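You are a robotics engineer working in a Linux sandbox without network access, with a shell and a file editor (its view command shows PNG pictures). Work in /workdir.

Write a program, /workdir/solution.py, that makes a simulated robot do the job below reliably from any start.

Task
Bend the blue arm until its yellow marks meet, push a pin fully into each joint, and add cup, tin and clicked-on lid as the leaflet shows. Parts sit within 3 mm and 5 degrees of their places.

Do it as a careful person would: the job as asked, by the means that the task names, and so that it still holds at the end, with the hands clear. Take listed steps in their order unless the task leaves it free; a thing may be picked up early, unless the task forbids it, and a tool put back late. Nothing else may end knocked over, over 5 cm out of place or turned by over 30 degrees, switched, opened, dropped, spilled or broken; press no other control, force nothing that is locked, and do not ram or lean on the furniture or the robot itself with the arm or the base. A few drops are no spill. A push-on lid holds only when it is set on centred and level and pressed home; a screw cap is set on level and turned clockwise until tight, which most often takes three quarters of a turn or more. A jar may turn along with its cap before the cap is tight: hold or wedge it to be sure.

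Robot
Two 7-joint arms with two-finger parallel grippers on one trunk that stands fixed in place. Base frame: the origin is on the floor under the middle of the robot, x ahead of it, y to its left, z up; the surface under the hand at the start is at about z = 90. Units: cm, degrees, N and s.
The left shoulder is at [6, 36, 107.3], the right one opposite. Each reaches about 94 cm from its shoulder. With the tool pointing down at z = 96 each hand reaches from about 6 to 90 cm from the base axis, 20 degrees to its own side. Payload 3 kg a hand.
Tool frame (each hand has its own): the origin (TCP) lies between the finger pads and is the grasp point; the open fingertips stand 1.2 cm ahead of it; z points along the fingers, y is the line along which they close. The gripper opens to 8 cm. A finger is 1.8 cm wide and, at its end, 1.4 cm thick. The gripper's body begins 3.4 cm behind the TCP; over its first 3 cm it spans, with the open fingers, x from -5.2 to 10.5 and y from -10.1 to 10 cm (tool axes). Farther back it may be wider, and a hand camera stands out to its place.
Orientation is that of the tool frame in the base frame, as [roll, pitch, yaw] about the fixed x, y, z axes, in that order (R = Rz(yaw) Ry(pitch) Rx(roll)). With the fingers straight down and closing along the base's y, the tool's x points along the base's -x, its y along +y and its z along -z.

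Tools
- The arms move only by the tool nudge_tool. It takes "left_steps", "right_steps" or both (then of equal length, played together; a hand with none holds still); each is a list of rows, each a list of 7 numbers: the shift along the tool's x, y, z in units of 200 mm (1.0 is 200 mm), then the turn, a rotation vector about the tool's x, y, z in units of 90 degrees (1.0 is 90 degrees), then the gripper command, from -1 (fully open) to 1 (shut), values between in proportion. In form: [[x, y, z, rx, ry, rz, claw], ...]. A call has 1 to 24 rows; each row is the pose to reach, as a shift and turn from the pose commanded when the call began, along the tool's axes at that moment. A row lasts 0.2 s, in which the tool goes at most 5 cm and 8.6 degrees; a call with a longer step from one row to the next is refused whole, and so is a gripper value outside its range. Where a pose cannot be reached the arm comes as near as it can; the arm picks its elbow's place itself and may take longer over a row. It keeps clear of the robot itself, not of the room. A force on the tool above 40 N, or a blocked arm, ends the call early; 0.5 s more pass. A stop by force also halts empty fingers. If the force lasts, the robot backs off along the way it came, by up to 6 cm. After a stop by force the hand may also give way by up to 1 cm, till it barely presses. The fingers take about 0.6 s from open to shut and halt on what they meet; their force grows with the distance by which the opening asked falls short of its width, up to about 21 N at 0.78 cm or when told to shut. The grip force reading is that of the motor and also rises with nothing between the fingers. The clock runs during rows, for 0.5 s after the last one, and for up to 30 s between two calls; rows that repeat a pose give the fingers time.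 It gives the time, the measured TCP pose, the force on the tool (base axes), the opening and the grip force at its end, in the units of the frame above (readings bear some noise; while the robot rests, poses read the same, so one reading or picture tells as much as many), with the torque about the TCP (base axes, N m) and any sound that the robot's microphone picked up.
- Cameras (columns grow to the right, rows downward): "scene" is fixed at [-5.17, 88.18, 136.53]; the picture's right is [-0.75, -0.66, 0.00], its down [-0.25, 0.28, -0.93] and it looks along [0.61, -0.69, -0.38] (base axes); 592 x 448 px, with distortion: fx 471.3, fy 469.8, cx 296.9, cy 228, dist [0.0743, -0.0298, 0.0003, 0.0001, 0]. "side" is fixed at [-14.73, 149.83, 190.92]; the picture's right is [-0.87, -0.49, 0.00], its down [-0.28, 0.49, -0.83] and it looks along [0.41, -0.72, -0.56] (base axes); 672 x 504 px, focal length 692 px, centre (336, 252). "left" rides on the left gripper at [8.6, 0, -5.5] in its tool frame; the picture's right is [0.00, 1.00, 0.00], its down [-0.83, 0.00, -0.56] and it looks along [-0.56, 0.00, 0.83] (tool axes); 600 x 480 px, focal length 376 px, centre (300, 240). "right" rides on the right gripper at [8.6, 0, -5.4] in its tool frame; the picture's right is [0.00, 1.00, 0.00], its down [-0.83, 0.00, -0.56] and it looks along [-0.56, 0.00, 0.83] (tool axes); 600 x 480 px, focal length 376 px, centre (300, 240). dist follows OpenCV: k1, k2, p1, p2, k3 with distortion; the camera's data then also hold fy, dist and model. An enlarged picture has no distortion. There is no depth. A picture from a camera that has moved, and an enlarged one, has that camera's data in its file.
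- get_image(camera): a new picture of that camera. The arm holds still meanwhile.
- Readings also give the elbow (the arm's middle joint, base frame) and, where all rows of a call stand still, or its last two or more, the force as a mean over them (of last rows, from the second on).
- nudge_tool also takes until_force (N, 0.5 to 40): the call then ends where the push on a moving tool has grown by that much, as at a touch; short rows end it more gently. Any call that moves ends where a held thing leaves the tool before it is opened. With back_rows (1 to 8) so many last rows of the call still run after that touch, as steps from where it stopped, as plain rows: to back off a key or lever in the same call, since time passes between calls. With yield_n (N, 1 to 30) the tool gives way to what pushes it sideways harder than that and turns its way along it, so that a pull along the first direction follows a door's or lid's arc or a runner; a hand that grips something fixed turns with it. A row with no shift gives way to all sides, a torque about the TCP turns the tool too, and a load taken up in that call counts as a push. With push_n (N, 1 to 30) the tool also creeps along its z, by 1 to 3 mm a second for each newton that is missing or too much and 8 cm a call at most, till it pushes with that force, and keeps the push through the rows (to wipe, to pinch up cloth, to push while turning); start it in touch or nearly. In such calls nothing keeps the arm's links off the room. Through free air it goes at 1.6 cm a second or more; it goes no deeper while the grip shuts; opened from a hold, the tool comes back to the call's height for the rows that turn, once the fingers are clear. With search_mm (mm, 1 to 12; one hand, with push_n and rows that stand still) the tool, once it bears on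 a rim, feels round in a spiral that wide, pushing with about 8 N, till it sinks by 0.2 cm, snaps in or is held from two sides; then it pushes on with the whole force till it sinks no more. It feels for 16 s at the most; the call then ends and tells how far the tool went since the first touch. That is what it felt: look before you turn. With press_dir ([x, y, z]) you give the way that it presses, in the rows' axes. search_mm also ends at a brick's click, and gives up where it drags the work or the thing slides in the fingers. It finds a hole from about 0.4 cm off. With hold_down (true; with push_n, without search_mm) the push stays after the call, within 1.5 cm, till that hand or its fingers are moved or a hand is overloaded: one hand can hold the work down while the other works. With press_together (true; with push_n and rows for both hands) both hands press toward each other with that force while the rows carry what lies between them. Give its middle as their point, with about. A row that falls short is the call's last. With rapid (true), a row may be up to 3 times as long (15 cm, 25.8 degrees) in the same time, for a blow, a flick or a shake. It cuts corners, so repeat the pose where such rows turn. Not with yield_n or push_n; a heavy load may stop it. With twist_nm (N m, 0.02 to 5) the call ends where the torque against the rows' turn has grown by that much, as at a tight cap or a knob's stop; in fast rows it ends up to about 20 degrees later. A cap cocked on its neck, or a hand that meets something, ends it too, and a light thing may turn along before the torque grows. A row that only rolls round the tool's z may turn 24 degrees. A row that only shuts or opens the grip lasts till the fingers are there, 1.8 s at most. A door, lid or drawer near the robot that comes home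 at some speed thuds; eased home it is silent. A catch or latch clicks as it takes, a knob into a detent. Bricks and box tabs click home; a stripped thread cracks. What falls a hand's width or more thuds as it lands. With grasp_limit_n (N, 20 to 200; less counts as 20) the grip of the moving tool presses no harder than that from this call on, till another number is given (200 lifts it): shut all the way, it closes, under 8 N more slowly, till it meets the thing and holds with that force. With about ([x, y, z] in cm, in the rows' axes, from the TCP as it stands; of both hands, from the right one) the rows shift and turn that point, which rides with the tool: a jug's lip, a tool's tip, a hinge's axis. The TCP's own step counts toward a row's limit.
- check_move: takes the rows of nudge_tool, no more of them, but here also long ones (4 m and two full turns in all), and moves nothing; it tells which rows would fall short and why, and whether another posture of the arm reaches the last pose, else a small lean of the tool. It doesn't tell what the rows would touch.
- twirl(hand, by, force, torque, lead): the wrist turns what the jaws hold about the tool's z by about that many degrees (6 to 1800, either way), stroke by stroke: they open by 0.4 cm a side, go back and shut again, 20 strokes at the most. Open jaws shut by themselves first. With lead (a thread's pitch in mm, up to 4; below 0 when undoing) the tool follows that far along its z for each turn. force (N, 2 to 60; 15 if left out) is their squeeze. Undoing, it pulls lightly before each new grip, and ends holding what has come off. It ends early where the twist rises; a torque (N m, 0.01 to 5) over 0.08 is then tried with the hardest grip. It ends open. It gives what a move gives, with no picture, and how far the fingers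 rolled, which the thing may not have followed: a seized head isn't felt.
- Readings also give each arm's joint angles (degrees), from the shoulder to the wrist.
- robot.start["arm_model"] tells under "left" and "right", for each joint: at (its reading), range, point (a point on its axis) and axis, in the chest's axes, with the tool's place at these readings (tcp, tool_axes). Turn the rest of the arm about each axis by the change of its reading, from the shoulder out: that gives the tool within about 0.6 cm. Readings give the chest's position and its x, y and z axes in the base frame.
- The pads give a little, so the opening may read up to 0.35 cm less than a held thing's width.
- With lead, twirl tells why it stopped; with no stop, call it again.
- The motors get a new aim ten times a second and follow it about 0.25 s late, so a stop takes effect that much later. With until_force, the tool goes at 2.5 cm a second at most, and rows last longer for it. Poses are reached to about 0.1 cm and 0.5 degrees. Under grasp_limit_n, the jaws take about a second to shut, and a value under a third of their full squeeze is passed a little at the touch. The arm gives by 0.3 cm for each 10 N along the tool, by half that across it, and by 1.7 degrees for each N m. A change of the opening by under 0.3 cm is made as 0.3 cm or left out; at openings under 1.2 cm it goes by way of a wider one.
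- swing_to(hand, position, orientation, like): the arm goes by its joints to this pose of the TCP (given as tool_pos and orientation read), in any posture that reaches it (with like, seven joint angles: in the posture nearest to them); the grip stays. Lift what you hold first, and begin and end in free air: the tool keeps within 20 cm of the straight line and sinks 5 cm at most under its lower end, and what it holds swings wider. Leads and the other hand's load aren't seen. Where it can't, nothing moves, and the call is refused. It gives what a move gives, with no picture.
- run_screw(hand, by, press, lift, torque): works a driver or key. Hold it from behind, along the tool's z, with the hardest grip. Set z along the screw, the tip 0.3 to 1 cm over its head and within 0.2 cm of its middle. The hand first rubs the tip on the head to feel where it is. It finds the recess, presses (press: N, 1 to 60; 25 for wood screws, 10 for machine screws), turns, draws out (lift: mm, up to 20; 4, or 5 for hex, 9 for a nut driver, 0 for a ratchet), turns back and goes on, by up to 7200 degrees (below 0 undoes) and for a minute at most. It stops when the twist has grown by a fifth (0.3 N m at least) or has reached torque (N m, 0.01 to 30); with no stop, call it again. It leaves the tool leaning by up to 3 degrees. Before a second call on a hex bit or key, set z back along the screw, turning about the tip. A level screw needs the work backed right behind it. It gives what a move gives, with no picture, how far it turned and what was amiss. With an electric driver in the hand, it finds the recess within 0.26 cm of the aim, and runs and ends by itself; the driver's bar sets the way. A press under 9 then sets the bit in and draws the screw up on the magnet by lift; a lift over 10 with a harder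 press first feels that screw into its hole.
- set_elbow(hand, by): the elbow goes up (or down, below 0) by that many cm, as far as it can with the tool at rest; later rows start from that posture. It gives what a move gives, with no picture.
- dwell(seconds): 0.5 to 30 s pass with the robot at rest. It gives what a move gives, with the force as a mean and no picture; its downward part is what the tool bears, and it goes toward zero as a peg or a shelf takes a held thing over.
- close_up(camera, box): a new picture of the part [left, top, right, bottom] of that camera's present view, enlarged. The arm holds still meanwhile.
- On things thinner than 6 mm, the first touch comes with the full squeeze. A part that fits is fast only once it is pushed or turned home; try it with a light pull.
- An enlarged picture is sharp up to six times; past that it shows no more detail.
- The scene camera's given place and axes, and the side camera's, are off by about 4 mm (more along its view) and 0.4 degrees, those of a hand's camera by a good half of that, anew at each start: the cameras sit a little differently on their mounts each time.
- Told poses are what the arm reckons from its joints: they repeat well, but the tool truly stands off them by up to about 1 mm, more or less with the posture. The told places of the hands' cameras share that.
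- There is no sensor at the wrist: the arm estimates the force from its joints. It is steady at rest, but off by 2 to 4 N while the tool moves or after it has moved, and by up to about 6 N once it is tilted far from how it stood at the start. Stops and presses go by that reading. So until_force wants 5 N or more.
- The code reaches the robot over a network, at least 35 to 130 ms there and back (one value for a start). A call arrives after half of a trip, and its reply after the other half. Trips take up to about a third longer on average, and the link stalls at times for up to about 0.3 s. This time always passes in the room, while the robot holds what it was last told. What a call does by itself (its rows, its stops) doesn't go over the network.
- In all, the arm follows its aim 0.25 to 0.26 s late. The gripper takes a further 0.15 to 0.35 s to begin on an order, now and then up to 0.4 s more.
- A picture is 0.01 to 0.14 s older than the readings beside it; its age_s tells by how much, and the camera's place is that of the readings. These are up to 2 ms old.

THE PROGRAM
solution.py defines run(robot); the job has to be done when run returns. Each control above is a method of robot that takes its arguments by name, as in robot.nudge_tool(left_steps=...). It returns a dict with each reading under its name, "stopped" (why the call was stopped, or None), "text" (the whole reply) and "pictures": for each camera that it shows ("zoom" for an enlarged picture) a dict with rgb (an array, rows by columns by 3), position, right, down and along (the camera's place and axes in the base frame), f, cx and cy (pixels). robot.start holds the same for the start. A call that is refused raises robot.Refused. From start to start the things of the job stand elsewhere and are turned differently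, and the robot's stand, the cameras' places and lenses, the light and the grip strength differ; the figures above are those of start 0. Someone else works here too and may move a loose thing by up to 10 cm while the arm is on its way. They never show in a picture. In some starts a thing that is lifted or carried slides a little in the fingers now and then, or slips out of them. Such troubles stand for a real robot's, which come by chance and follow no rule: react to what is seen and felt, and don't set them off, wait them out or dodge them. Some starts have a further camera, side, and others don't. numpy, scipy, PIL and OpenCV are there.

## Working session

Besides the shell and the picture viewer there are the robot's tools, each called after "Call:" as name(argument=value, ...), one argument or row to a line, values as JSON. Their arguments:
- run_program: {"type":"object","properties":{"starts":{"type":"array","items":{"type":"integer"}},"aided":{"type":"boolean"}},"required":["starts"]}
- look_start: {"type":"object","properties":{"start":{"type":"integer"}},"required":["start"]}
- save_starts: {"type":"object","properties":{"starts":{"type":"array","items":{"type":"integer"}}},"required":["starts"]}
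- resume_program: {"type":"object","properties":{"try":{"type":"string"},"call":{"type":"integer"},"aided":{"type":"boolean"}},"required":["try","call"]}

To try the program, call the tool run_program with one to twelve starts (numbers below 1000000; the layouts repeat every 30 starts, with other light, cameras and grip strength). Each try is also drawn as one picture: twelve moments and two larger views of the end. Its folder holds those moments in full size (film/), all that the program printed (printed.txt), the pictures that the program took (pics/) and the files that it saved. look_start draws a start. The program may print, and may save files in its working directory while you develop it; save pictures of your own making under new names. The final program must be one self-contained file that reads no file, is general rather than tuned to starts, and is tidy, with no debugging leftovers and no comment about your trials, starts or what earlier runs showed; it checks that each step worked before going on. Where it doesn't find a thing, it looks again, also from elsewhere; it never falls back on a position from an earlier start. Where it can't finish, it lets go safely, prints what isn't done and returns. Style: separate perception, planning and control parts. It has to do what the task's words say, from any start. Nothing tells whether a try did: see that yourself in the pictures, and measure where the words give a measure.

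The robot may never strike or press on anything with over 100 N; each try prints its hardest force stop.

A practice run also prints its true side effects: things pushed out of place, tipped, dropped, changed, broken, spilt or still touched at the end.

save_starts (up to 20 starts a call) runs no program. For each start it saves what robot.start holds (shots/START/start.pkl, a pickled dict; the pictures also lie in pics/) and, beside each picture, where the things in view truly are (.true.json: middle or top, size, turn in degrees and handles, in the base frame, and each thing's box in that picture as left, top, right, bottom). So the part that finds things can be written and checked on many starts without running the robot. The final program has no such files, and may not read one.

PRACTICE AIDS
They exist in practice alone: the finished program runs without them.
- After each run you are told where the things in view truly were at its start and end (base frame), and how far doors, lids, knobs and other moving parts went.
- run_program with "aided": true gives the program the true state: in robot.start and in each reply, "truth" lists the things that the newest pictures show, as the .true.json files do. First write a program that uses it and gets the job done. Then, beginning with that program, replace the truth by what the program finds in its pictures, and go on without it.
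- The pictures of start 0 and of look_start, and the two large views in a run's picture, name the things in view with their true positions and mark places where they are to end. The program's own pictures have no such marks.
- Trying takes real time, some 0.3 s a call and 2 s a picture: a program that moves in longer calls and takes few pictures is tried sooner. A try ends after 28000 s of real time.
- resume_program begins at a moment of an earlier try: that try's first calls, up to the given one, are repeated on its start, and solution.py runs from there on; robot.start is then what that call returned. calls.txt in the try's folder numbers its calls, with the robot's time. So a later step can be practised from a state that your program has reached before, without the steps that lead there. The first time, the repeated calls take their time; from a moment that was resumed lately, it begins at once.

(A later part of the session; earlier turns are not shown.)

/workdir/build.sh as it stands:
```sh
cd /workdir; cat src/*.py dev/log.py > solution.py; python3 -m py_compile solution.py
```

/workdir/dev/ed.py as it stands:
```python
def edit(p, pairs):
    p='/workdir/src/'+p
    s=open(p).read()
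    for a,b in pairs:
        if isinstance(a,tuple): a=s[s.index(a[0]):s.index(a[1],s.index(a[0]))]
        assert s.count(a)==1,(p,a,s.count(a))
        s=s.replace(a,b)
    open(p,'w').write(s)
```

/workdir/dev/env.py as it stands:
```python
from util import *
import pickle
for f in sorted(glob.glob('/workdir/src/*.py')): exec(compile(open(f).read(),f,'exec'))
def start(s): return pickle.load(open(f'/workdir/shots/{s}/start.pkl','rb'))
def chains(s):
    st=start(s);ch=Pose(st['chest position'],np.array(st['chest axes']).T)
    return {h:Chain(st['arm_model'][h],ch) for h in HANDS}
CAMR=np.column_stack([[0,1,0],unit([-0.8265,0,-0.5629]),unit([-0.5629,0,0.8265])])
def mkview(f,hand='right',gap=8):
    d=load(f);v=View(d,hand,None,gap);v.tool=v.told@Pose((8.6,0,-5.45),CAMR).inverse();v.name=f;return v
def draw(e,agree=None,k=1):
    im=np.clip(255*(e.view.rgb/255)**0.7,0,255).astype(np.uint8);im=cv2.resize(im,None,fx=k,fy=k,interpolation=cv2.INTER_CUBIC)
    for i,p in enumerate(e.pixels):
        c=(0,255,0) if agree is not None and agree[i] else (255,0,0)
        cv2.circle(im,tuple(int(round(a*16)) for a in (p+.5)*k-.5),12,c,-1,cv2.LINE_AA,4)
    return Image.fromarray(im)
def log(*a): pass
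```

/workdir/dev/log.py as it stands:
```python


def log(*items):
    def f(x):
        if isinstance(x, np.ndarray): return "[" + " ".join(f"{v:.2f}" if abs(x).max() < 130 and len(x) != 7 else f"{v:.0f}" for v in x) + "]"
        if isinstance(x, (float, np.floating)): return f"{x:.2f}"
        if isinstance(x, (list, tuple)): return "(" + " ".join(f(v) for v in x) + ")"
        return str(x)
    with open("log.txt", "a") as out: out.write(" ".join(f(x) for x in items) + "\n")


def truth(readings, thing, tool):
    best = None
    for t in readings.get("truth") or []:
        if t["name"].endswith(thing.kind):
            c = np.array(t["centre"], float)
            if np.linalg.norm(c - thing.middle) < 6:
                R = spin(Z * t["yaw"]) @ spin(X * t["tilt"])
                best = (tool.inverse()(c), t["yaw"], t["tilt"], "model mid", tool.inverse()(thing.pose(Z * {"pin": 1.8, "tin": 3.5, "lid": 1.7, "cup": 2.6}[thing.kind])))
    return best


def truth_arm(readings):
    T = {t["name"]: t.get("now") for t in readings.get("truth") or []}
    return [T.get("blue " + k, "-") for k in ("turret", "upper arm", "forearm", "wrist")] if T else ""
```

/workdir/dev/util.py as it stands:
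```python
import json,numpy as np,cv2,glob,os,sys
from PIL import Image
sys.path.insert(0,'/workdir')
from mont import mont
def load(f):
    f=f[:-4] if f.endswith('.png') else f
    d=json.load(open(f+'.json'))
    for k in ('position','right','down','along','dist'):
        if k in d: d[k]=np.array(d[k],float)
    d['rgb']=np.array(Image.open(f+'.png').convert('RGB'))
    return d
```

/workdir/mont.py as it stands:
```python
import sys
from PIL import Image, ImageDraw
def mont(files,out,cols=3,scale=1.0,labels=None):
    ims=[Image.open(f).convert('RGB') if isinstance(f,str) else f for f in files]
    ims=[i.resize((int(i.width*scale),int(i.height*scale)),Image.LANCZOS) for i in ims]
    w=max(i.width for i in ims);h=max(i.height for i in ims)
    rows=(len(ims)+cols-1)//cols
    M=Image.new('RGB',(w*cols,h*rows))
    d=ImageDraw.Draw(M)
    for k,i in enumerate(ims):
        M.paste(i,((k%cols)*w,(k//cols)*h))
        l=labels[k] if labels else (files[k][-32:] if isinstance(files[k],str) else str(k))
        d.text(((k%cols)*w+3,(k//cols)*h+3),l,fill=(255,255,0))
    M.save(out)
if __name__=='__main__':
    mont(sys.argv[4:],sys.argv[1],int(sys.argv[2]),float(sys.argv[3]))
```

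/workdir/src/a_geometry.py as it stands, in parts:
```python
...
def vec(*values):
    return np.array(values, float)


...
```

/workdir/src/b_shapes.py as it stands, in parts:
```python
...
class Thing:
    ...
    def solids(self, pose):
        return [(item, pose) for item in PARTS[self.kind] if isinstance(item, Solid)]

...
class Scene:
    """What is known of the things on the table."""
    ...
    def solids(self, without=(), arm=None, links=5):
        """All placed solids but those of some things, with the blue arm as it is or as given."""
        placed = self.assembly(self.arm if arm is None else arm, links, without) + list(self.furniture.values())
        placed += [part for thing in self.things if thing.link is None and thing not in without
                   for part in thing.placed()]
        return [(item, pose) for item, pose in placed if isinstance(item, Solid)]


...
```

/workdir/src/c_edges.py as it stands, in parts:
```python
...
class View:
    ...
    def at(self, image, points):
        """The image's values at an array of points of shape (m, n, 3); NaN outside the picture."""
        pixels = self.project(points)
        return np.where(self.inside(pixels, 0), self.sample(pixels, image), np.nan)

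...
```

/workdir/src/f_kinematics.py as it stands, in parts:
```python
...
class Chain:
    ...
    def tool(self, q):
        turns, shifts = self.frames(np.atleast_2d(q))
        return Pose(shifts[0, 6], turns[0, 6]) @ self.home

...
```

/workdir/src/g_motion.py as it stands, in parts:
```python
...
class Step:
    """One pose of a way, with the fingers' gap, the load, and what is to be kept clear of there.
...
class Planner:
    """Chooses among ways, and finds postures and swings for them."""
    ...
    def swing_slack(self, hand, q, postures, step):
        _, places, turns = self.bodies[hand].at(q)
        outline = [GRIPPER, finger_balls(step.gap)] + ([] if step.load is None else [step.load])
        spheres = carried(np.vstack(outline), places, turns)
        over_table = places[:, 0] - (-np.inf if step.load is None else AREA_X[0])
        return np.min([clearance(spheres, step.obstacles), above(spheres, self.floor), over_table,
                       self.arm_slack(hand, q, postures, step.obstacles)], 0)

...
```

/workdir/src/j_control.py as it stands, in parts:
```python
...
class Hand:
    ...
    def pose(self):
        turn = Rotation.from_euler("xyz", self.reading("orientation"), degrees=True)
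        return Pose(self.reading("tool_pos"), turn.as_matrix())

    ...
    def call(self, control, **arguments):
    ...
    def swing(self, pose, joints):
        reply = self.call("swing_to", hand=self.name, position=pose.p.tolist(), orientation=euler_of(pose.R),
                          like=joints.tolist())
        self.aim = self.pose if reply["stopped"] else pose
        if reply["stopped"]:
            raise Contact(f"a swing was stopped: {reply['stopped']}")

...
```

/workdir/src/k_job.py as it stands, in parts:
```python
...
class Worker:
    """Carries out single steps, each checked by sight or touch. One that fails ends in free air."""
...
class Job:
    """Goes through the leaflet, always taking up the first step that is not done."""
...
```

```bash
cd /workdir/runs; for s in 45 47; do echo == $s; grep -n "SETBACK" 039_start$s/log.txt | cut -c1-150; n=$(grep -n "SETBACK a swing" 039_start$s/log.txt | head -1 | cut -d: -f1); sed -n "$((n-16)),$((n+12))p" 039_start$s/log.txt | cut -c1-260; done
```

```text
== 45
48:SETBACK a swing was stopped: stopped (right hand): the force on the tool passed its limit at 40 N (the readings are from after the stop); the comma
57:SETBACK the pin did not go in
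66:SETBACK the pin did not go in
75:SETBACK the pin did not go in
   open True 0.00
  HEARD (heard: click, click)
  HEARD (heard: click)
  turned -45.33 [0.60 0.90 -4.80] [0.03 -0.08 0.06]
  from right [33.65 -0.55 120.95] [29 -18 16 128 12 45 21] 0.38
  look True [58.61 18.49 89.96 -0.11 0.57 0.06 0.19 0.07] 9 9 9 7 8 668 () (0.70 0.20 0.10 0.30)
pick pin [37.83 12.34 90.80] right [67 9 -7 116 -17 56 101] 1.41 [-0.97 -0.00 0.26] 1.60 (0 0)
  look True [58.68 18.47 90.00 -0.11 0.54 0.06 0.18 0.09] 9 - - - - 164 () (0.70 0.20 0.10 0.30)
  seen True [37.78 12.24 90.80] [0.87 -0.50 0.00]
   open True 0.73
  look True [58.64 18.52 90.04 -0.10 0.53 0.07 0.17 0.09] 9 - - - - 84 () (0.70 0.20 0.10 0.30)
  seen True [37.82 12.27 90.80] [0.87 -0.50 0.00]
   open True 0.63
  grip 1.45 [-0.50 -1.50 0.80]
  look True [58.71 18.49 89.99 -0.11 0.56 0.08 0.17 0.13] 9 9 9 - - 193 () (0.70 0.20 0.10 0.30)
  held 0.98 58 ([0.05 0.05 0.74] [-0.97 -0.00 0.25]) true ([-1.62 0.01 1.19] -120.00 90 model mid [-1.70 -0.00 1.19])
SETBACK a swing was stopped: stopped (right hand): the force on the tool passed its limit at 40 N (the readings are from after the stop); the commanded pose is now the measured one
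place pin [71 53 -5 59 -70 91 -67] 1.96 (210 1 1.00) [55.76 23.15 95.89]
  look False [58.71 18.49 89.99 -0.11 0.56 0.08 0.17 0.13] 9 2 2 2 - 187 ((pin [71.41 26.28 90.80])) (11.70 -6.60 0.20 0.20)
  held 1.00 63 ([0.10 0.05 0.77] [-0.97 -0.01 0.25]) true ([-1.73 -0.03 1.14] 58.00 0 model mid [-1.69 0.04 1.19])
   open True 0.33
  look False [58.71 18.49 89.99 -0.11 0.56 0.08 0.17 0.13] 9 2 2 - - 113 () (11.70 -6.60 0.20 0.20)
   open True 0.33
  in - 2.61 [1.30 -0.30 -1.60] [55.76 23.15 95.89]
  felt 2.58 [-0.14 -0.53 2.58] [3.10 -0.30 3.10]
SETBACK the pin did not go in
place pin [69 53 -0 59 -73 92 -67] 1.59 (210 1 1.00) [55.76 23.15 95.89]
  look False [58.71 18.49 89.99 -0.11 0.56 0.08 0.17 0.13] 9 2 2 1 - 185 ((pin [71.54 26.21 90.80])) (11.90 -6.40 0.30 0.10)
  held 1.00 69 ([0.17 0.06 0.88] [-0.97 -0.01 0.25]) true ([-1.59 0.02 1.19] 58.00 0 model mid [-1.65 0.03 1.22])
== 47
47:SETBACK a swing was stopped: stopped (right hand): the force on the tool passed its limit at 40 N (the readings are from after the stop); the comma
  look True [58.67 -1.40 89.97 0.02 0.20 0.44 -0.40 45.18] 8 8 - - 6 243 () (0.20 0.70 -0.50 45.00)
   open True 0.09
  HEARD (heard: click, click, click)
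  turned -45.13 [2.50 -0.10 -2.00] [-0.04 -0.02 -0.00]
  from right [33.74 -20.49 120.97] [17 -39 5 144 20 54 -5] 0.56
  look True [58.70 -1.49 89.97 0.02 0.37 -0.13 -0.19 0.60] 9 9 8 6 8 657 () (0.60 0.20 -0.30 0.70)
pick pin [41.31 8.42 90.80] right [-51 -51 92 113 39 70 78] 0.92 [-0.97 -0.00 0.26] 1.60 (0 0)
  look True [58.67 -1.61 89.98 0.02 0.38 -0.14 -0.18 0.62] 8 8 9 - - 262 () (0.60 0.20 -0.30 0.70)
  seen True [41.21 8.41 90.80] [0.65 -0.76 0.00]
   open True 0.00
  look True [58.65 -1.55 90.03 0.01 0.39 -0.11 -0.19 0.62] 8 - - - - 95 () (0.60 0.20 -0.30 0.70)
  seen True [41.23 8.43 90.80] [0.65 -0.76 0.00]
   open True 0.00
  grip 1.46 [1.20 -0.20 1.80]
  look True [58.72 -1.59 89.98 -0.00 0.39 -0.10 -0.19 0.63] 8 9 - - - 177 () (0.60 0.20 -0.30 0.70)
  held 1.00 57 ([0.03 0.06 0.74] [-0.97 -0.01 0.25]) true ([-1.58 -0.03 1.13] -140.00 90 model mid [-1.70 0.00 1.19])
SETBACK a swing was stopped: stopped (right hand): the force on the tool passed its limit at 40 N (the readings are from after the stop); the commanded pose is now the measured one
place pin [-73 -45 120 101 -40 72 -64] 1.76 (225 1 1.00) [55.77 3.08 95.88]
  look True [58.56 -1.64 90.01 -0.00 -0.20 -0.01 -0.86 2.65] 9 7 9 7 7 336 () (-0.20 -0.40 -0.30 0.60)
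  held 1.00 67 ([0.13 0.09 0.85] [-0.97 -0.01 0.25]) true ([-1.71 0.01 1.19] 44.00 0 model mid [-1.71 0.05 1.19])
   open True 0.13
  look True [58.56 -1.62 90.00 0.01 -0.21 -0.02 -0.82 2.58] 9 8 8 - - 233 () (-0.20 -0.40 -0.30 0.60)
   open True 0.15
  in - -0.06 [-0.30 2.20 1.30] [55.66 3.08 95.90]
  pressed True 0.11 [-0.20 1.10 2.70]
  from left [33.49 -20.53 121.00] [60 24 4 69 -24 98 80] 0.74
  look True [58.66 -1.56 89.98 0.01 -0.26 -0.47 -0.22 1.16] 9 9 9 6 7 7 666 () (-0.20 -0.30 -0.20 0.50)
  rider turret pin 0.08 0.64 37
  from left [33.57 -20.45 120.98] [60 23 3 70 -24 98 79] 0.20
```

```bash
cd /workdir; cat src/g_motion.py src/f_kinematics.py
```

```text
# --------------------------------------------------------------------------
# Planning: keeping clear of things
# --------------------------------------------------------------------------

# The room that fingers, gripper and arm must keep, and what all of them keep more in a swing.
FINGER_ROOM, GRIPPER_ROOM, ARM_ROOM, SWING_ROOM = 0.12, 0.4, 1.2, 2.0
JOINT_ROOM = 6.0


def balls(xs, ys, zs, radius):
    return np.array([(x, y, z, radius) for x in xs for y in ys for z in zs], float)


GRIPPER = np.vstack([
    balls((-1.55, 1.55), np.linspace(-9.7, 9.7, 15), (-3.9,), 0.5),
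    balls((0,), np.linspace(-8.2, 8.2, 8), (-6.0, -8.6), 2.15),
    balls((-4.8, -3.3), (-1.25, 1.25), (-4.9, -6.35, -7.8), 0.45),
    [(x, y, -12.0, 1.3) for x, y in circle(3.2, n=10)],
    balls((-1.0, 1.0), (-7.4, -4.6, 4.6, 7.4), (-12.5,), 2.0), balls((0,), (-9.2, 9.2), (-11.3,), 1.4),
    [(0, 0, -9.0, 3.3), (0, 0, -14.5, 4.5), (8.9, 0, -6.6, 2.1), (6.0, 0, -8.0, 0.9), (4.2, 0, -8.8, 0.9)],
]) + (0, 0, 0, GRIPPER_ROOM)


def finger_balls(gap):
    """Points on both fingers, with the room that they need as radius."""
    sections = ((1.2, 0.41, (0, 0.7, 1.4)), (1.06, 0.75, (0, 0.7, 1.4)), (0.6, 0.88, (0, 1.4)),
                (-0.55, 0.88, (0, 1.45)), (-1.5, 1.0, (0.8, 2.1)), (-2.4, 1.05, (1.0, 2.6)), (-3.4, 1.05, (2.6,)))
    return np.vstack([balls((-half, half), [side * (gap / 2 + y) for y in ys for side in (1, -1)], (z,), FINGER_ROOM)
                      for z, half, ys in sections])


def carried(spheres, places, turns):
    """Spheres of shape (m, 4) or (n, m, 4), put into each of n frames."""
    centres = spheres[..., :3] @ turns.transpose(0, 2, 1) + places[:, None]
    return np.concatenate([centres, np.broadcast_to(spheres[..., 3:], centres.shape[:2] + (1,))], -1)


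def clearance(spheres, obstacles, reach=4.0):
    """For each row of spheres, the least distance from the obstacles, up to reach."""
    centres, radii = spheres[..., :3].reshape(-1, 3), spheres[..., 3].reshape(-1)
    x, y, z = np.ascontiguousarray(centres.T)
    pad = radii + reach
    least = np.full(len(centres), reach)
    for solid, pose in obstacles:
        corners = pose(solid.corners)
        low, high = corners.min(0), corners.max(0)
        near = np.flatnonzero((z - pad < high[2]) & (y - pad < high[1]) & (y + pad > low[1])
                              & (x - pad < high[0]) & (x + pad > low[0]))
        if len(near):
            apart = solid.clearance((centres[near] - pose.p) @ pose.R) - radii[near]
            least[near] = np.minimum(least[near], apart)
    return least.reshape(spheres.shape[:-1]).min(-1)


def above(spheres, height):
    return (spheres[..., 2] - spheres[..., 3]).min(-1) - height


def apart(a, b):
    """The least distance between two sets of spheres, row by row."""
    between = np.linalg.norm(a[..., :, None, :3] - b[..., None, :, :3], axis=-1)
    return (between - a[..., :, None, 3] - b[..., None, :, 3]).min((-1, -2))


class Body:
    """Spheres that cover one of the robot's arms."""

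    def __init__(self, chain):
        self.chain = chain
        shoulder, upper, elbow, wrist = chain.points[1:5]
        mirror = np.sign(chain.axes[4] @ (wrist - elbow))
        ahead, side, tool = mirror * chain.axes[4], mirror * chain.axes[5], chain.home
        motor = tool(Z * -20.7)
        near = [(0, shoulder - 12 * Z, 7), (0, shoulder - 24 * Z, 9), (1, shoulder - 6 * chain.axes[1], 7),
                (1, shoulder + 6 * chain.axes[1], 7)]
        near += [(2, shoulder + (upper - shoulder) * share, 6.5) for share in (0.3, 0.55, 0.8)]
        middle = [(2, elbow + chain.axes[3] * out, 6.3) for out in (-5, 5)]
        middle += [(4, wrist - ahead * back + side * out, radius)
                   for back, out, radius in ((30, 0, 6.2), (22, 1.5, 6.0), (15, 6, 4.3))]
        far = [(4, wrist - 8 * ahead + 8.5 * side, 4.0), (4, wrist + 8 * side, 5.8), (4, wrist + 3 * side, 5.4),
               (5, wrist - side, 4.8), (5, (wrist + motor) / 2 - tool.z, 5.4), (5, motor - 3.5 * tool.z, 5.0),
               (5, motor + tool.z, 4.8)]
        hand = [(6, tool(centre), radius) for centre, radius in (
            ((0, 0, -1), 4.5), ((0, -7, -7), 4.5), ((0, 7, -7), 4.5), ((-1, 0, -8), 5), ((8.5, 0, -7), 2.6),
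            ((0, -6.5, -12), 3.2), ((0, 6.5, -12), 3.2))]
        parts = near + middle + far + hand
        self.links = np.array([link for link, _, _ in parts])
        self.spheres = np.array([(*centre, radius) for _, centre, radius in parts])
        self.near, self.middle, self.far = np.cumsum([len(near), len(middle), len(far)])

    def at(self, q):
        """The spheres, the tool's places and the tool's axes for joint angles of shape (n, 7)."""
        R, p = self.chain.frames(q)
        spheres = np.tile(self.spheres, (len(q), 1, 1))
        spheres[..., :3] = np.einsum("nmab,mb->nma", R[:, self.links], self.spheres[:, :3]) + p[:, self.links]
        return spheres, p[:, 6] + R[:, 6] @ self.chain.home.p, R[:, 6] @ self.chain.home.R


class Step:
    """One pose of a way, with the fingers' gap, the load, and what is to be kept clear of there.

    The gripper and the arm keep clear of the obstacles and of the touched solids, the fingers of
    the obstacles only. The load's spheres are given in the tool's frame.
    """

    def __init__(self, pose, gap, obstacles, touched=(), load=None, room=0.0):
        self.pose, self.gap, self.load, self.room = pose, gap, load, room
        self.obstacles, self.touched = obstacles, touched


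class Way:
    """Steps for a hand to go through in straight lines. The first and last lie in free air."""

    def __init__(self, steps, cost, choice=None, group=None, thing=None, hold=None, goal=None):
        self.steps, self.cost, self.choice, self.group = steps, cost, choice, group
        self.thing, self.hold, self.goal = thing, hold, goal
        self.hand = self.joints = None

    @property
    def poses(self):
        return [step.pose for step in self.steps]

    def with_room(self, share, leeway=0.0):
        """This way, asking for only a share of the extra room that its ends keep, less some leeway."""
        for step in self.steps:
            step.room = share * step.room - leeway
        return self


class Planner:
    """Chooses among ways, and finds postures and swings for them."""

    def __init__(self, start):
        chest = Pose(start["chest position"], np.array(start["chest axes"], float).T)
        self.chains = {hand: Chain(start["arm_model"][hand], chest) for hand in HANDS}
        self.bodies = {hand: Body(self.chains[hand]) for hand in HANDS}
        self.stands = np.array([(*picture["position"], 8.0) for name, picture in start["pictures"].items()
                                if name not in HANDS]).reshape(-1, 4)
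        self.floor = TABLE
        self.random = np.random.default_rng(0)

    def hand_slack(self, steps):
        """For steps among the same obstacles: the room to spare, and that from the table."""
        places = np.array([step.pose.p for step in steps])
        turns = np.array([step.pose.R for step in steps])
        outlines = {gap: finger_balls(gap) for gap in {step.gap for step in steps}}
        fingers = np.array([outlines[step.gap] for step in steps])
        if steps[0].load is not None:
            fingers = np.concatenate([fingers, [step.load for step in steps]], 1)
        fingers, gripper = carried(fingers, places, turns), carried(GRIPPER, places, turns)
        first = steps[0]
        slack = np.minimum(clearance(fingers, first.obstacles),
                           clearance(gripper, list(first.obstacles) + list(first.touched)))
        slack = np.minimum(slack, above(gripper, self.floor))
        return slack - first.room, above(fingers, self.floor) - first.room

    def arm_slack(self, hand, q, postures, obstacles):
        """The room that the arm's links have to spare from the things, the table and the robot."""
        body = self.bodies[hand]
        spheres = body.at(q)[0]
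        links = spheres[:, body.near:body.far]
        other = np.vstack([self.bodies[OTHER[hand]].at(postures[OTHER[hand]][None])[0][0], self.stands])
        return np.min([clearance(links, obstacles, 6.0) - ARM_ROOM, above(links, self.floor) - ARM_ROOM,
                       links[..., 0].min(1) + 14, apart(spheres[:, body.near:], other) - 3,
                       apart(spheres[:, body.middle:], spheres[:, :body.near]) - 1,
                       apart(spheres[:, body.far:], spheres[:, body.near:body.middle]) + 1], 0)

    def clear_ways(self, ways):
        """The ways on which the hand touches nothing, made dearer the closer they pass."""
        least = np.full(len(ways), 1.5)
        left = np.arange(len(ways))
        for k in np.argsort([step.room for step in ways[0].steps], kind="stable") if ways else ():
            if len(left):
                slack, height = self.hand_slack([ways[i].steps[k] for i in left])
                least[left] = np.minimum(least[left], slack + ways[0].steps[k].room / 2)
                left = left[(slack > 0) & (height > 0)]
        for i in left:
            ways[i].cost += 1.5 * (1.5 - least[i]) ** 2
        return [ways[i] for i in left]

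    def track(self, hand, ways, q, postures, lenient=False):
        """What it costs the arm to go through each way from its posture q; inf where it cannot."""
        chain = self.chains[hand]
        least_room, least_slack, rounds = (JOINT_ROOM / 3, -ARM_ROOM / 3, 8) if lenient else (JOINT_ROOM, 0.0, 4)
        room, slack, bend = chain.room(q), np.full(len(q), 4.0), np.full(len(q), 20.0)
        for k, step in enumerate(ways[0].steps):
            live = np.flatnonzero((room > least_room) & (slack > least_slack))
            if len(live):
                poses = [ways[i].steps[k].pose for i in live]
                q[live], reached = chain.solve(np.array([pose.p for pose in poses]),
                                               np.array([pose.R for pose in poses]), q[live], rounds)
                room[live] = np.minimum(room[live], np.where(reached, chain.room(q[live]), 0))
                solids = list(step.obstacles) + list(step.touched)
                slack[live] = np.minimum(slack[live], self.arm_slack(hand, q[live], postures, solids) - step.room)
                bend[live] = np.minimum(bend[live], chain.wrist_bend(q[live]))
        cost = 3 * np.maximum(0, 1 - room / 30) ** 2 + 2 * (1 - slack / 4) ** 2 + 1.5 * (1 - bend / 20) ** 2
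        return np.where((room > least_room) & (slack > least_slack), cost, np.inf)

    def reachable(self, hand, ways, postures, keep=10, seeds=8):
        """Copies of the cheapest clear ways of each group that a hand can take, with a posture for each."""
        chain, now = self.chains[hand], postures[hand]
        groups = {}
        for way in sorted(ways, key=lambda way: way.cost):
            groups.setdefault(way.group, []).append(way)
        tried = [way for group in groups.values() for way in group[:keep] for _ in range(seeds)]
        if not tried:
            return []
        q = chain.at + self.random.normal(size=(len(tried), 7)) * (40, 20, 40, 20, 60, 30, 0)
        q[:, 6] = self.random.uniform(chain.low[6], chain.high[6], len(q))
        q[::seeds] = now
        q, reached = chain.solve(np.array([way.steps[0].pose.p for way in tried]),
                                 np.array([way.steps[0].pose.R for way in tried]),
                                 np.clip(q, chain.low + 5, chain.high - 5), 30)
        costs = self.track(hand, tried, q.copy(), postures) + 0.004 * np.linalg.norm(q - now, axis=1)
        costs = np.where(reached, costs, np.inf).reshape(-1, seeds)
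        found = []
        for row, best in enumerate(costs.argmin(1)):
            if np.isfinite(costs[row, best]):
                way = copy.copy(tried[row * seeds])
                way.hand, way.joints, way.cost = hand, q[row * seeds + best], way.cost + costs[row, best]
                found.append(way)
        return sorted(found, key=lambda way: way.cost)

    def still_open(self, hand, way, postures):
        """Whether a way can be taken from the posture that the arm has now, with less to spare than was planned."""
        log("   open", bool(self.clear_ways([copy.copy(way.with_room(0.0, 0.0))])), self.track(hand, [way], postures[hand][None].copy(), postures)[0])
        return bool(self.clear_ways([way.with_room(0.0, 0.08)])) and np.isfinite(
            self.track(hand, [way], postures[hand][None].copy(), postures, lenient=True)[0])

    def swing_slack(self, hand, q, postures, step):
        _, places, turns = self.bodies[hand].at(q)
        outline = [GRIPPER, finger_balls(step.gap)] + ([] if step.load is None else [step.load])
        spheres = carried(np.vstack(outline), places, turns)
        over_table = places[:, 0] - (-np.inf if step.load is None else AREA_X[0])
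        return np.min([clearance(spheres, step.obstacles), above(spheres, self.floor), over_table,
                       self.arm_slack(hand, q, postures, step.obstacles)], 0)

    def route(self, hand, goal, postures, step, roundabout=False):
        """Postures that lead to the goal by straight joint moves through free air, or None."""
        chain, start = self.chains[hand], postures[hand]
        ends = self.swing_slack(hand, np.array([start, goal]), postures, step)

        def free(a, b):
            q = np.linspace(a, b, 2 + int(np.abs(b - a).max() / 2.5))
            wanted = np.min([np.full(len(q), SWING_ROOM + 1.0)] + [
                slack - 0.4 + 0.04 * np.abs(q - end).max(1) for slack, end in zip(ends, (start, goal))], 0)
            return (self.swing_slack(hand, q, postures, step) > wanted).all()

        trees = [[[start]], [[goal]]]
        paths = [[start, goal]] if not roundabout and free(start, goal) else []
        for attempt in range(0 if paths else 500):
            if len(paths) >= 4 or (paths and attempt > 80):
                break
            centre = start + (goal - start) * self.random.uniform()
            via = np.clip(centre + self.random.normal(size=7) * min(45, 12 + 0.4 * attempt),
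                          chain.low + 10, chain.high - 10)
            if self.swing_slack(hand, via[None], postures, step)[0] > SWING_ROOM + 1.0:
                nearest = [min(tree, key=lambda path: np.linalg.norm(path[-1] - via)) for tree in trees]
                joined = [free(path[-1], via) for path in nearest]
                if all(joined):
                    paths.append(nearest[0] + [via] + nearest[1][::-1])
                elif any(joined):
                    trees[joined.index(True)].append(nearest[joined.index(True)] + [via])
        if not paths:
            return None
        path = min(paths, key=lambda path: np.linalg.norm(np.diff(path, axis=0), axis=1).sum())
        hops, i = [], 0
        while i < len(path) - 1:
            j = next(j for j in range(len(path) - 1, i, -1)
                     if j == i + 1 or (not roundabout and free(path[i], path[j])))
            hops, i = hops + self.hops(hand, path[i], path[j]), j
        return hops

    def hops(self, hand, a, b):
        """A joint move cut into pieces in which the tool neither strays nor sinks much."""
        places = self.bodies[hand].at(np.linspace(a, b, 13))[1]
        strays = np.linalg.norm(places - np.linspace(places[0], places[-1], 13), axis=1).max()
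        sinks = min(places[0, 2], places[-1, 2]) - places[:, 2].min()
        if strays < 13 and sinks < 3:
            return [b]
        return self.hops(hand, a, (a + b) / 2) + self.hops(hand, (a + b) / 2, b)


# --------------------------------------------------------------------------
# Planning: the robot's kinematics
# --------------------------------------------------------------------------


class Chain:
    """One of the robot's arms, from the model that the robot tells at the start."""

    def __init__(self, model, chest):
        self.at = np.array(model["at"], float)
        self.low, self.high = np.array(model["range"], float).T
        self.points = chest(model["point"])
        self.axes = unit(np.array(model["axis"], float) @ chest.R.T)
        tool_axes = Rotation.from_matrix(np.array(model["tool_axes"], float).T).as_matrix()
        self.home = chest @ Pose(model["tcp"], tool_axes)
        self.cross = np.array([np.cross(np.eye(3), a) for a in self.axes])
        self.square = self.cross @ self.cross

    def frames(self, q):
        """For joint angles of shape (n, 7): how each link has turned and shifted from the model's."""
        angle = np.radians(q - self.at)[..., None, None]
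        turns = np.eye(3) + np.sin(angle) * self.cross + (1 - np.cos(angle)) * self.square
        shifts = self.points - np.einsum("njab,jb->nja", turns, self.points)
        for j in range(1, 7):
            shifts[:, j] = shifts[:, j - 1] + np.einsum("nab,nb->na", turns[:, j - 1], shifts[:, j])
            turns[:, j] = turns[:, j - 1] @ turns[:, j]
        return turns, shifts

    def tool(self, q):
        turns, shifts = self.frames(np.atleast_2d(q))
        return Pose(shifts[0, 6], turns[0, 6]) @ self.home

    def room(self, q):
        """Degrees to the nearest joint limit."""
        return np.minimum(q - self.low, self.high - q).min(-1)

    def wrist_bend(self, q):
        """Degrees by which the tool's axis stands off the forearm's; near zero the wrist has to spin to follow."""
        turns = self.frames(q)[0]
        cosine = ((turns[:, 4] @ self.axes[4]) * (turns[:, 6] @ self.axes[6])).sum(1)
        return np.degrees(np.arccos(np.abs(cosine).clip(0, 1)))

    def solve(self, places, turns, seeds, steps=40):
        """Joint angles for a batch of tool poses, kept off the limits, and which were reached."""
        q = np.array(seeds, float)
        for step in range(steps + 1):
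            R, p = self.frames(q)
            tip = p[:, 6] + R[:, 6] @ self.home.p
            twist = Rotation.from_matrix(turns @ (R[:, 6] @ self.home.R).transpose(0, 2, 1)).as_rotvec()
            error = np.hstack([places - tip, 30 * twist])
            if step == steps:
                return q, np.linalg.norm(error, axis=1) < 0.15
            ways = np.einsum("njab,jb->nja", R, self.axes)
            arms = tip[:, None] - p - np.einsum("njab,jb->nja", R, self.points)
            J = np.concatenate([np.cross(ways, arms), 30 * ways], 2)
            inverse = J @ np.linalg.inv(J.transpose(0, 2, 1) @ J + 2.0 * np.eye(6))
            away = np.exp((self.low - q) / 15) - np.exp((q - self.high) / 15)
            away *= 0.4 * (step < steps - 8)
            change = away + np.einsum("njk,nk->nj", inverse, error - np.einsum("njk,nj->nk", J, away))
            change = np.degrees(change)
            change *= np.minimum(1, 25 / np.maximum(np.abs(change).max(1, keepdims=True), 1e-9))
            q = np.clip(q + change, self.low + 1, self.high - 1)
```

```bash
cd /workdir/runs; ls 039_start45 039_start45/film; sed -n 75,110p 039_start45/calls.txt | tr '\n' ';'; echo; sed -n 75,110p 039_start47/calls.txt | tr '\n' ';'; ls 039_start45/pics | sed -n 30,70p | tr '\n' ' '; ls ../dev
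```

```text
039_start45:
calls.txt
film
film.png
log.txt
pics
printed.txt
solution.py

039_start45/film:
00_0s.png
01_63s.png
02_88s.png
03_130s.png
04_182s.png
05_280s.png
06_354s.png
07_490s.png
08_678s.png
09_883s.png
10_983s.png
11_1096s.png
75 170.8 s nudge_tool;76 174.8 s nudge_tool;77 174.8 s get_image;78 177.9 s nudge_tool;79 179.3 s nudge_tool;80 182.3 s nudge_tool;81 182.3 s get_image;82 183.2 s close_up;83 188.6 s swing_to;84 191.9 s swing_to;85 194.3 s swing_to;86 196.6 s swing_to;87 198.2 s swing_to;88 200.4 s swing_to;89 200.4 s get_image;90 202.3 s close_up;91 207.7 s nudge_tool;92 207.7 s get_image;93 209.3 s nudge_tool;94 211.7 s nudge_tool;95 228.8 s nudge_tool;96 229.8 s nudge_tool;97 231.4 s nudge_tool;98 233.7 s nudge_tool;99 234.8 s swing_to;100 234.9 s get_image;101 237.0 s close_up;102 243.6 s nudge_tool;103 243.7 s get_image;104 245.6 s nudge_tool;105 248.0 s nudge_tool;106 265.1 s nudge_tool;107 266.1 s nudge_tool;108 267.7 s nudge_tool;109 270.0 s nudge_tool;110 271.1 s swing_to;
75 177.9 s swing_to;76 178.0 s get_image;77 181.1 s nudge_tool;78 185.1 s nudge_tool;79 185.3 s get_image;80 188.4 s nudge_tool;81 190.1 s nudge_tool;82 193.1 s nudge_tool;83 193.3 s get_image;84 194.1 s close_up;85 200.6 s swing_to;86 203.0 s swing_to;87 204.7 s swing_to;88 204.9 s get_image;89 206.2 s close_up;90 213.5 s nudge_tool;91 213.7 s get_image;92 215.6 s nudge_tool;93 220.1 s nudge_tool;94 221.7 s nudge_tool;95 223.8 s nudge_tool;96 225.4 s nudge_tool;97 229.4 s nudge_tool;98 230.7 s nudge_tool;99 232.9 s nudge_tool;100 235.6 s swing_to;101 238.7 s swing_to;102 240.8 s swing_to;103 243.0 s swing_to;104 243.1 s get_image;105 246.1 s swing_to;106 246.2 s get_image;107 250.2 s swing_to;108 252.3 s swing_to;109 254.4 s swing_to;110 256.1 s swing_to;058_right.png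 074_left.json 074_left.png 078_right.json 078_right.png 091_right.json 091_right.png 094_right.json 094_right.png 098_right.json 098_right.png 103_right.json 103_right.png 104_zoom.json 104_zoom.png 114_right.json 114_right.png 115_zoom.json 115_zoom.png 118_right.json 118_right.png 127_right.json 127_right.png 128_zoom.json 128_zoom.png 131_right.json 131_right.png 140_right.json 140_right.png 141_zoom.json 141_zoom.png 143_right.json 143_right.png 154_right.json 154_right.png 155_zoom.json 155_zoom.png 158_right.json 158_right.png 164_right.json 164_right.png ba0.py
c1.py
c10.py
c11.py
c12.py
c13.py
c14.py
c15.py
c16.py
c2.py
c3.py
c4.py
c5.py
c6.py
c7.py
c8.py
c9.py
cam.npy
cast.py
data.py
e1.py
e2.py
e3.py
e4.py
e5.py
e6.py
e7.py
e8.py
ed.py
env.py
fitpin.py
fitrev.py
fitshape.py
gen.py
handview.py
hard.txt
hardset.py
ih1.py
ih10.py
ih11.py
ih12.py
ih13.py
ih2.py
ih3.py
ih4.py
ih5.py
ih6.py
ih7.py
ih8.py
ih9.py
ihdata.py
ik1.py
lib0.py
lib1.py
log.py
null1.py
ov.py
ov2.py
ov3.py
s_cup.py
s_cup2.py
s_drop.py
s_search.py
s_see.py
shape.json
shape0.py
sl.sh
solution_036.py
src_backup_1030
sv13.py
sv13b.py
sv14.py
sv15.py
sv16.py
t1.py
t2.py
t3.py
t4.py
tb.py
tc.py
tf.py
th.py
th1.py
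th2.py
th3.py
th4.py
th5.py
tpick.py
tpin0.py
tpin1.py
tplan.py
tq.py
tr.py
tscene.py
tv.py
tv2.py
util.py
v1.py
```

```bash
cd /workdir; cat > solution.py <<'E'
def run(robot):
    s = robot.start
    for k in ("stopped", "right_joint angles", "right_tool_pos", "right_orientation", "right_force", "right_elbow", "left_joint angles"):
        print(k, s.get(k))
    print(s["text"][:400])
    for c in ("scene", "side", "right"):
        try: robot.get_image(camera=c)
        except robot.Refused as e: print(e)
E
```

```text
(no output)
```

Call:
resume_program(
  try="039_start45",
  call=83,
)

```text
start 45: the program ran to its end; ended at 189 s after 3 calls; force stops 0; side effects: arm pin wrist is still touched; picture: runs/040_start45/film.png
truly, at the start (base frame, cm): red locking pin middle [71.7, 24.4, 90.8], turned -173.0 degrees; red locking pin middle [40.2, 34.3, 90.8], turned 22.0 degrees; red locking pin middle [47.9, 37.0, 90.8], turned 10.0 degrees; red locking pin middle [39.3, 11.4, 90.8], turned -120.0 degrees; small shaker tin middle [56.8, -15.8, 93.5], turned 58.0 degrees; small orange cup middle [57.3, -24.8, 92.6], turned 54.0 degrees; small shaker lid middle [43.0, -17.4, 91.7], turned 171.0 degrees; blue wrist middle [70.9, -5.6, 105.1], turned to 45.0 degrees (shut -45.0, open 75.0); blue forearm middle [69.1, 2.4, 108.7], turned to -60.0 degrees (shut -90.0, open 15.0); blue upper arm middle [60.6, 12.4, 105.8], turned to 30.0 degrees (shut -30.0, open 45.0); blue turret middle [59.0, 18.8, 96.9], turned to 30.0 degrees (shut -45.0, open 60.0); pin holder middle [55.0, 41.0, 92.0], turned -90.0 degrees
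truly, at the end (base frame, cm): red locking pin middle [71.7, 24.4, 90.8], turned -173.0 degrees; red locking pin middle [40.2, 34.3, 90.8], turned 22.0 degrees; red locking pin middle [47.9, 37.0, 90.8], turned 10.0 degrees; red locking pin middle [44.8, 0.9, 98.2], turned -124.0 degrees; small shaker tin middle [56.8, -15.8, 93.5], turned 58.0 degrees; small orange cup middle [57.3, -24.8, 92.6], turned 54.0 degrees; small shaker lid middle [43.0, -17.4, 91.7], turned 171.0 degrees; blue wrist middle [57.4, 3.2, 104.9], turned to 0.3 degrees (shut -45.0, open 75.0); blue forearm middle [59.7, 8.6, 111.0], turned to 0.1 degrees (shut -90.0, open 15.0); blue upper arm middle [57.3, 15.6, 108.3], turned to 0.2 degrees (shut -30.0, open 45.0); blue turret middle [59.1, 18.5, 96.9], turned to 0.7 degrees (shut -45.0, open 60.0); pin holder middle [55.0, 41.0, 92.0], turned -90.0 degrees
truly, parts that move: blue wrist turns from -45 (shut) to 75 (open) degrees: 45 at the start, 0.3 to 45.1 on the way, 0.3 at the end; blue forearm turns from -90 (shut) to 15 (open) degrees: -60 at the start, -60 to 0.3 on the way, 0.1 at the end; blue upper arm turns from -30 (shut) to 45 (open) degrees: 30 at the start, 0.1 to 30.2 on the way, 0.2 at the end; blue turret turns from -45 (shut) to 60 (open) degrees: 30 at the start, 0.3 to 30.4 on the way, 0.7 at the end
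stopped None
right_joint angles [63.5, 5.8, -13.4, 123.9, -18.6, 56.8, 94.1]
right_tool_pos [43.28, 2.02, 98.95]
right_orientation [-173.1, 16.1, 148.0]
right_force [-0.6, 0.2, -1.8]
right_elbow [12.68, -26.91, 137.91]
left_joint angles [-9.6, -40.2, -12.0, 120.5, -7.9, 98.9, -20.1]
t: 188.6
left_tool_pos: [34.03, 51.98, 130.01]
left_orientation: [179.9, 0.0, -180.0]
left_force: [1.2, 0.4, 1.2]
left_ft_torque: [-0.1, -0.05, 0.02]
left_finger_gap: 7.99
left_grip_force: 0.1
left_joint angles: [-9.6, -40.2, -12.0, 120.5, -7.9, 98.9, -20.1]
left_elbow: [-8.32, 35.3, 136.62]
right_tool_pos: [43.28, 2.02, 98.95]
right_orientation: [-173.1, 16.1, 148.0]
right_force: [-0.6, 0.2, -1.8
```

Call:
resume_program(
  try="039_start45",
  call=84,
)

```text
start 45: the program ran to its end; ended at 192 s after 3 calls; force stops 1, the hardest at 40 N; side effects: arm pin wrist is still touched; arm upper is still touched; picture: runs/041_start45/film.png
truly, at the start (base frame, cm): red locking pin middle [71.7, 24.4, 90.8], turned -173.0 degrees; red locking pin middle [40.2, 34.3, 90.8], turned 22.0 degrees; red locking pin middle [47.9, 37.0, 90.8], turned 10.0 degrees; red locking pin middle [39.3, 11.4, 90.8], turned -120.0 degrees; small shaker tin middle [56.8, -15.8, 93.5], turned 58.0 degrees; small orange cup middle [57.3, -24.8, 92.6], turned 54.0 degrees; small shaker lid middle [43.0, -17.4, 91.7], turned 171.0 degrees; blue wrist middle [70.9, -5.6, 105.1], turned to 45.0 degrees (shut -45.0, open 75.0); blue forearm middle [69.1, 2.4, 108.7], turned to -60.0 degrees (shut -90.0, open 15.0); blue upper arm middle [60.6, 12.4, 105.8], turned to 30.0 degrees (shut -30.0, open 45.0); blue turret middle [59.0, 18.8, 96.9], turned to 30.0 degrees (shut -45.0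, open 60.0); pin holder middle [55.0, 41.0, 92.0], turned -90.0 degrees
truly, at the end (base frame, cm): red locking pin middle [71.7, 24.4, 90.8], turned -173.0 degrees; red locking pin middle [40.2, 34.3, 90.8], turned 22.0 degrees; red locking pin middle [47.9, 37.0, 90.8], turned 10.0 degrees; red locking pin middle [47.7, 14.6, 99.1], turned -28.0 degrees; small shaker tin middle [56.8, -15.8, 93.5], turned 58.0 degrees; small orange cup middle [57.3, -24.8, 92.6], turned 54.0 degrees; small shaker lid middle [43.0, -17.4, 91.7], turned 171.0 degrees; blue upper arm middle [57.7, 16.3, 108.5], turned to -6.4 degrees (shut -30.0, open 45.0); blue turret middle [59.1, 18.6, 96.9], turned to 11.6 degrees (shut -45.0, open 60.0); blue forearm middle [61.3, 10.3, 112.0], turned to 0.2 degrees (shut -90.0, open 15.0); pin holder middle [55.0, 41.0, 92.0], turned -90.0 degrees
truly, parts that move: blue wrist turns from -45 (shut) to 75 (open) degrees: 45 at the start, 0.2 to 45 on the way, 0.2 at the end; blue forearm turns from -90 (shut) to 15 (open) degrees: -60 at the start, -60 to 0.2 on the way, 0.2 at the end; blue upper arm turns from -30 (shut) to 45 (open) degrees: 30 at the start, -6.4 to 30 on the way, -6.4 at the end; blue turret turns from -45 (shut) to 60 (open) degrees: 30 at the start, 0.7 to 30 on the way, 11.6 at the end
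stopped stopped (right hand): the force on the tool passed its limit at 40 N (the readings are from after the stop); the commanded pose is now the measured one
right_joint angles [47.6, 31.4, 7.3, 81.4, -12.6, 85.1, -5.1]
right_tool_pos [47.08, 13.64, 100.73]
right_orientation [-173.4, -18.3, -118.4]
right_force [0.4, 0.3, -0.3]
right_elbow [20.98, -18.01, 130.01]
left_joint angles [-9.6, -40.2, -12.0, 120.5, -7.9, 98.9, -20.1]
t: 191.9
left_tool_pos: [34.01, 51.98, 130.02]
left_orientation: [179.9, 0.0, -180.0]
left_force: [1.2, 2.3, 0.3]
left_ft_torque: [-0.23, -0.05, 0.06]
left_finger_gap: 7.99
left_grip_force: 0.1
left_joint angles: [-9.6, -40.2, -12.0, 120.5, -7.9, 98.9, -20.1]
left_elbow: [-8.32, 35.3, 136.62]
right_tool_pos: [47.08, 13.64, 100.73]
right_orientation: [-173.4, -18.3, -118.4]
right_force: [0.4, 0.3,
```

```bash
cd /workdir; ls runs/040_start45/pics runs/041_start45/pics | tr '\n' ' '; python3 mont.py /tmp/m.png 3 0.8 $(ls runs/040_start45/pics/*.png | tail -3) $(ls runs/041_start45/pics/*.png | tail -3)
```

```text
runs/040_start45/pics: 107_scene.json 107_scene.png 108_side.json 108_side.png 109_right.json 109_right.png  runs/041_start45/pics: 109_scene.json 109_scene.png 110_side.json 110_side.png 111_right.json 111_right.png 
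```

View /tmp/m.png

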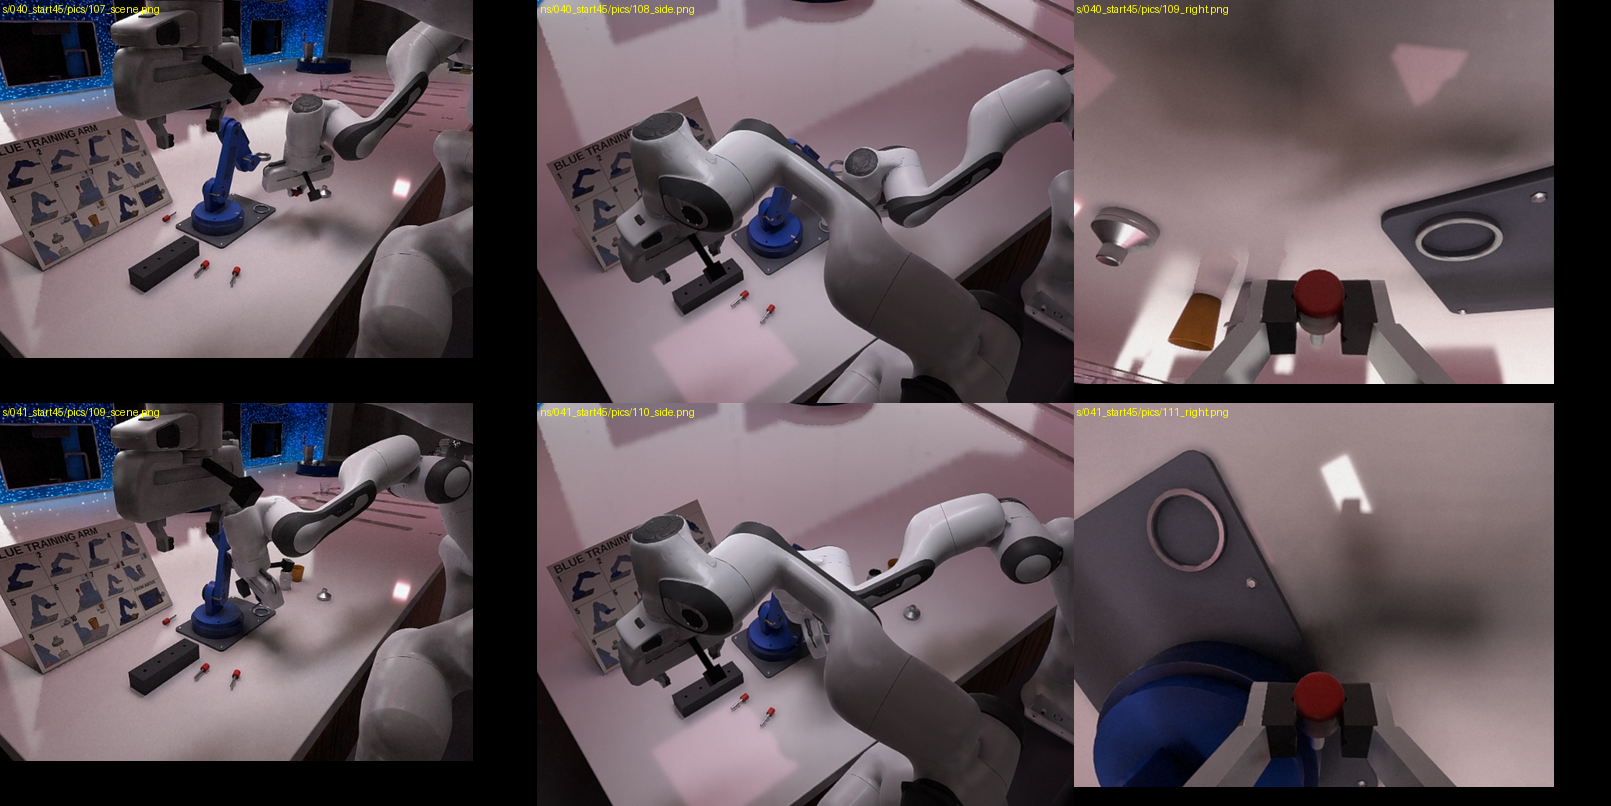

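```bash
cd /workdir/dev; ls ../shots | tr '\n' ' '; cat > sw1.py <<'E'
from env import *
np.set_printoptions(linewidth=200,suppress=True,precision=2)
P=Planner(start(135))
sc=Scene();sc.arm=vec(58.7,18.5,90,-.1,.56,.08,.17,.13)
a=vec(63.5, 5.8, -13.4, 123.9, -18.6, 56.8, 94.1);b=vec(47.6, 31.4, 7.3, 81.4, -12.6, 85.1, -5.1)
left=vec(-9.6, -40.2, -12.0, 120.5, -7.9, 98.9, -20.1)
print(P.chains['right'].tool(a).p,P.chains['right'].tool(b).p)
st=Step(None,1.6,sc.solids())
t=np.linspace(0,1.6,17);q=a+(b-a)*t[:,None]
print(np.column_stack([t,P.swing_slack('right',q,{'left':left},st),P.bodies['right'].at(q)[1],q]))
E
python3 sw1.py
```

```text
0 1 10 11 120 121 122 123 124 125 126 127 128 129 130 131 132 133 134 135 136 137 150 151 2 3 4 5 6 7 8 9 [43.19  2.04 98.92] [ 47.09  13.61 100.71]
[[  0.     4.    43.19   2.04  98.92  63.5    5.8  -13.4  123.9  -18.6   56.8   94.1 ]
 [  0.1    4.    43.89   3.37  99.34  61.91   8.36 -11.33 119.65 -18.    59.63  84.18]
 [  0.2    4.    44.48   4.7   99.68  60.32  10.92  -9.26 115.4  -17.4   62.46  74.26]
 [  0.3    4.    44.99   6.02  99.94  58.73  13.48  -7.19 111.15 -16.8   65.29  64.34]
 [  0.4    4.    45.42   7.3  100.15  57.14  16.04  -5.12 106.9  -16.2   68.12  54.42]
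 [  0.5    4.    45.78   8.53 100.3   55.55  18.6   -3.05 102.65 -15.6   70.95  44.5 ]
 [  0.6    4.    46.09   9.71 100.41  53.96  21.16  -0.98  98.4  -15.    73.78  34.58]
 [  0.7    2.95  46.36  10.82 100.49  52.37  23.72   1.09  94.15 -14.4   76.61  24.66]
 [  0.8    1.42  46.61  11.85 100.56  50.78  26.28   3.16  89.9  -13.8   79.44  14.74]
 [  0.9    0.44  46.85  12.78 100.63  49.19  28.84   5.23  85.65 -13.2   82.27   4.82]
 [  1.    -1.04  47.09  13.61 100.71  47.6   31.4    7.3   81.4  -12.6   85.1   -5.1 ]
 [  1.1   -2.31  47.36  14.32 100.8   46.01  33.96   9.37  77.15 -12.    87.93 -15.02]
 [  1.2   -2.78  47.65  14.9  100.92  44.42  36.52  11.44  72.9  -11.4   90.76 -24.94]
 [  1.3   -3.31  47.99  15.35 101.06  42.83  39.08  13.51  68.65 -10.8   93.59 -34.86]
 [  1.4   -3.4   48.38  15.65 101.24  41.24  41.64  15.58  64.4  -10.2   96.42 -44.78]
 [  1.5   -2.73  48.84  15.78 101.46  39.65  44.2   17.65  60.15  -9.6   99.25 -54.7 ]
 [  1.6   -1.93  49.37  15.75 101.7   38.06  46.76  19.72  55.9   -9.   102.08 -64.62]]
```

```bash
cd /workdir/dev; python3 - <<'E'
from ed import edit
edit('j_control.py',[
('''        reply = self.call("swing_to", hand''','''        before = self.joints  # dev
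        reply = self.call("swing_to", hand'''),
('''        self.aim = self.pose if reply["stopped"] else pose
''','''        log("   swing", self.name, before, joints, self.joints, "off", np.abs(self.joints - joints).max(), reply["t"], reply["text"].splitlines()[0][:150] if not reply["text"].startswith("t:") else "")
        self.aim = self.pose if reply["stopped"] else pose
''')])
E
cd ..; sh build.sh; cat >> solution.py <<'E'

_place = Worker.place
def place(self, way):
    log("WAY", way.joints, way.steps[0].pose.p)
    try: _place(self, way)
    except Setback as e: print(e)
    raise SystemExit
Worker.place = place
def run(robot):
    try: Job(robot).run()
    except SystemExit: pass
E
```

```text
(no output)
```

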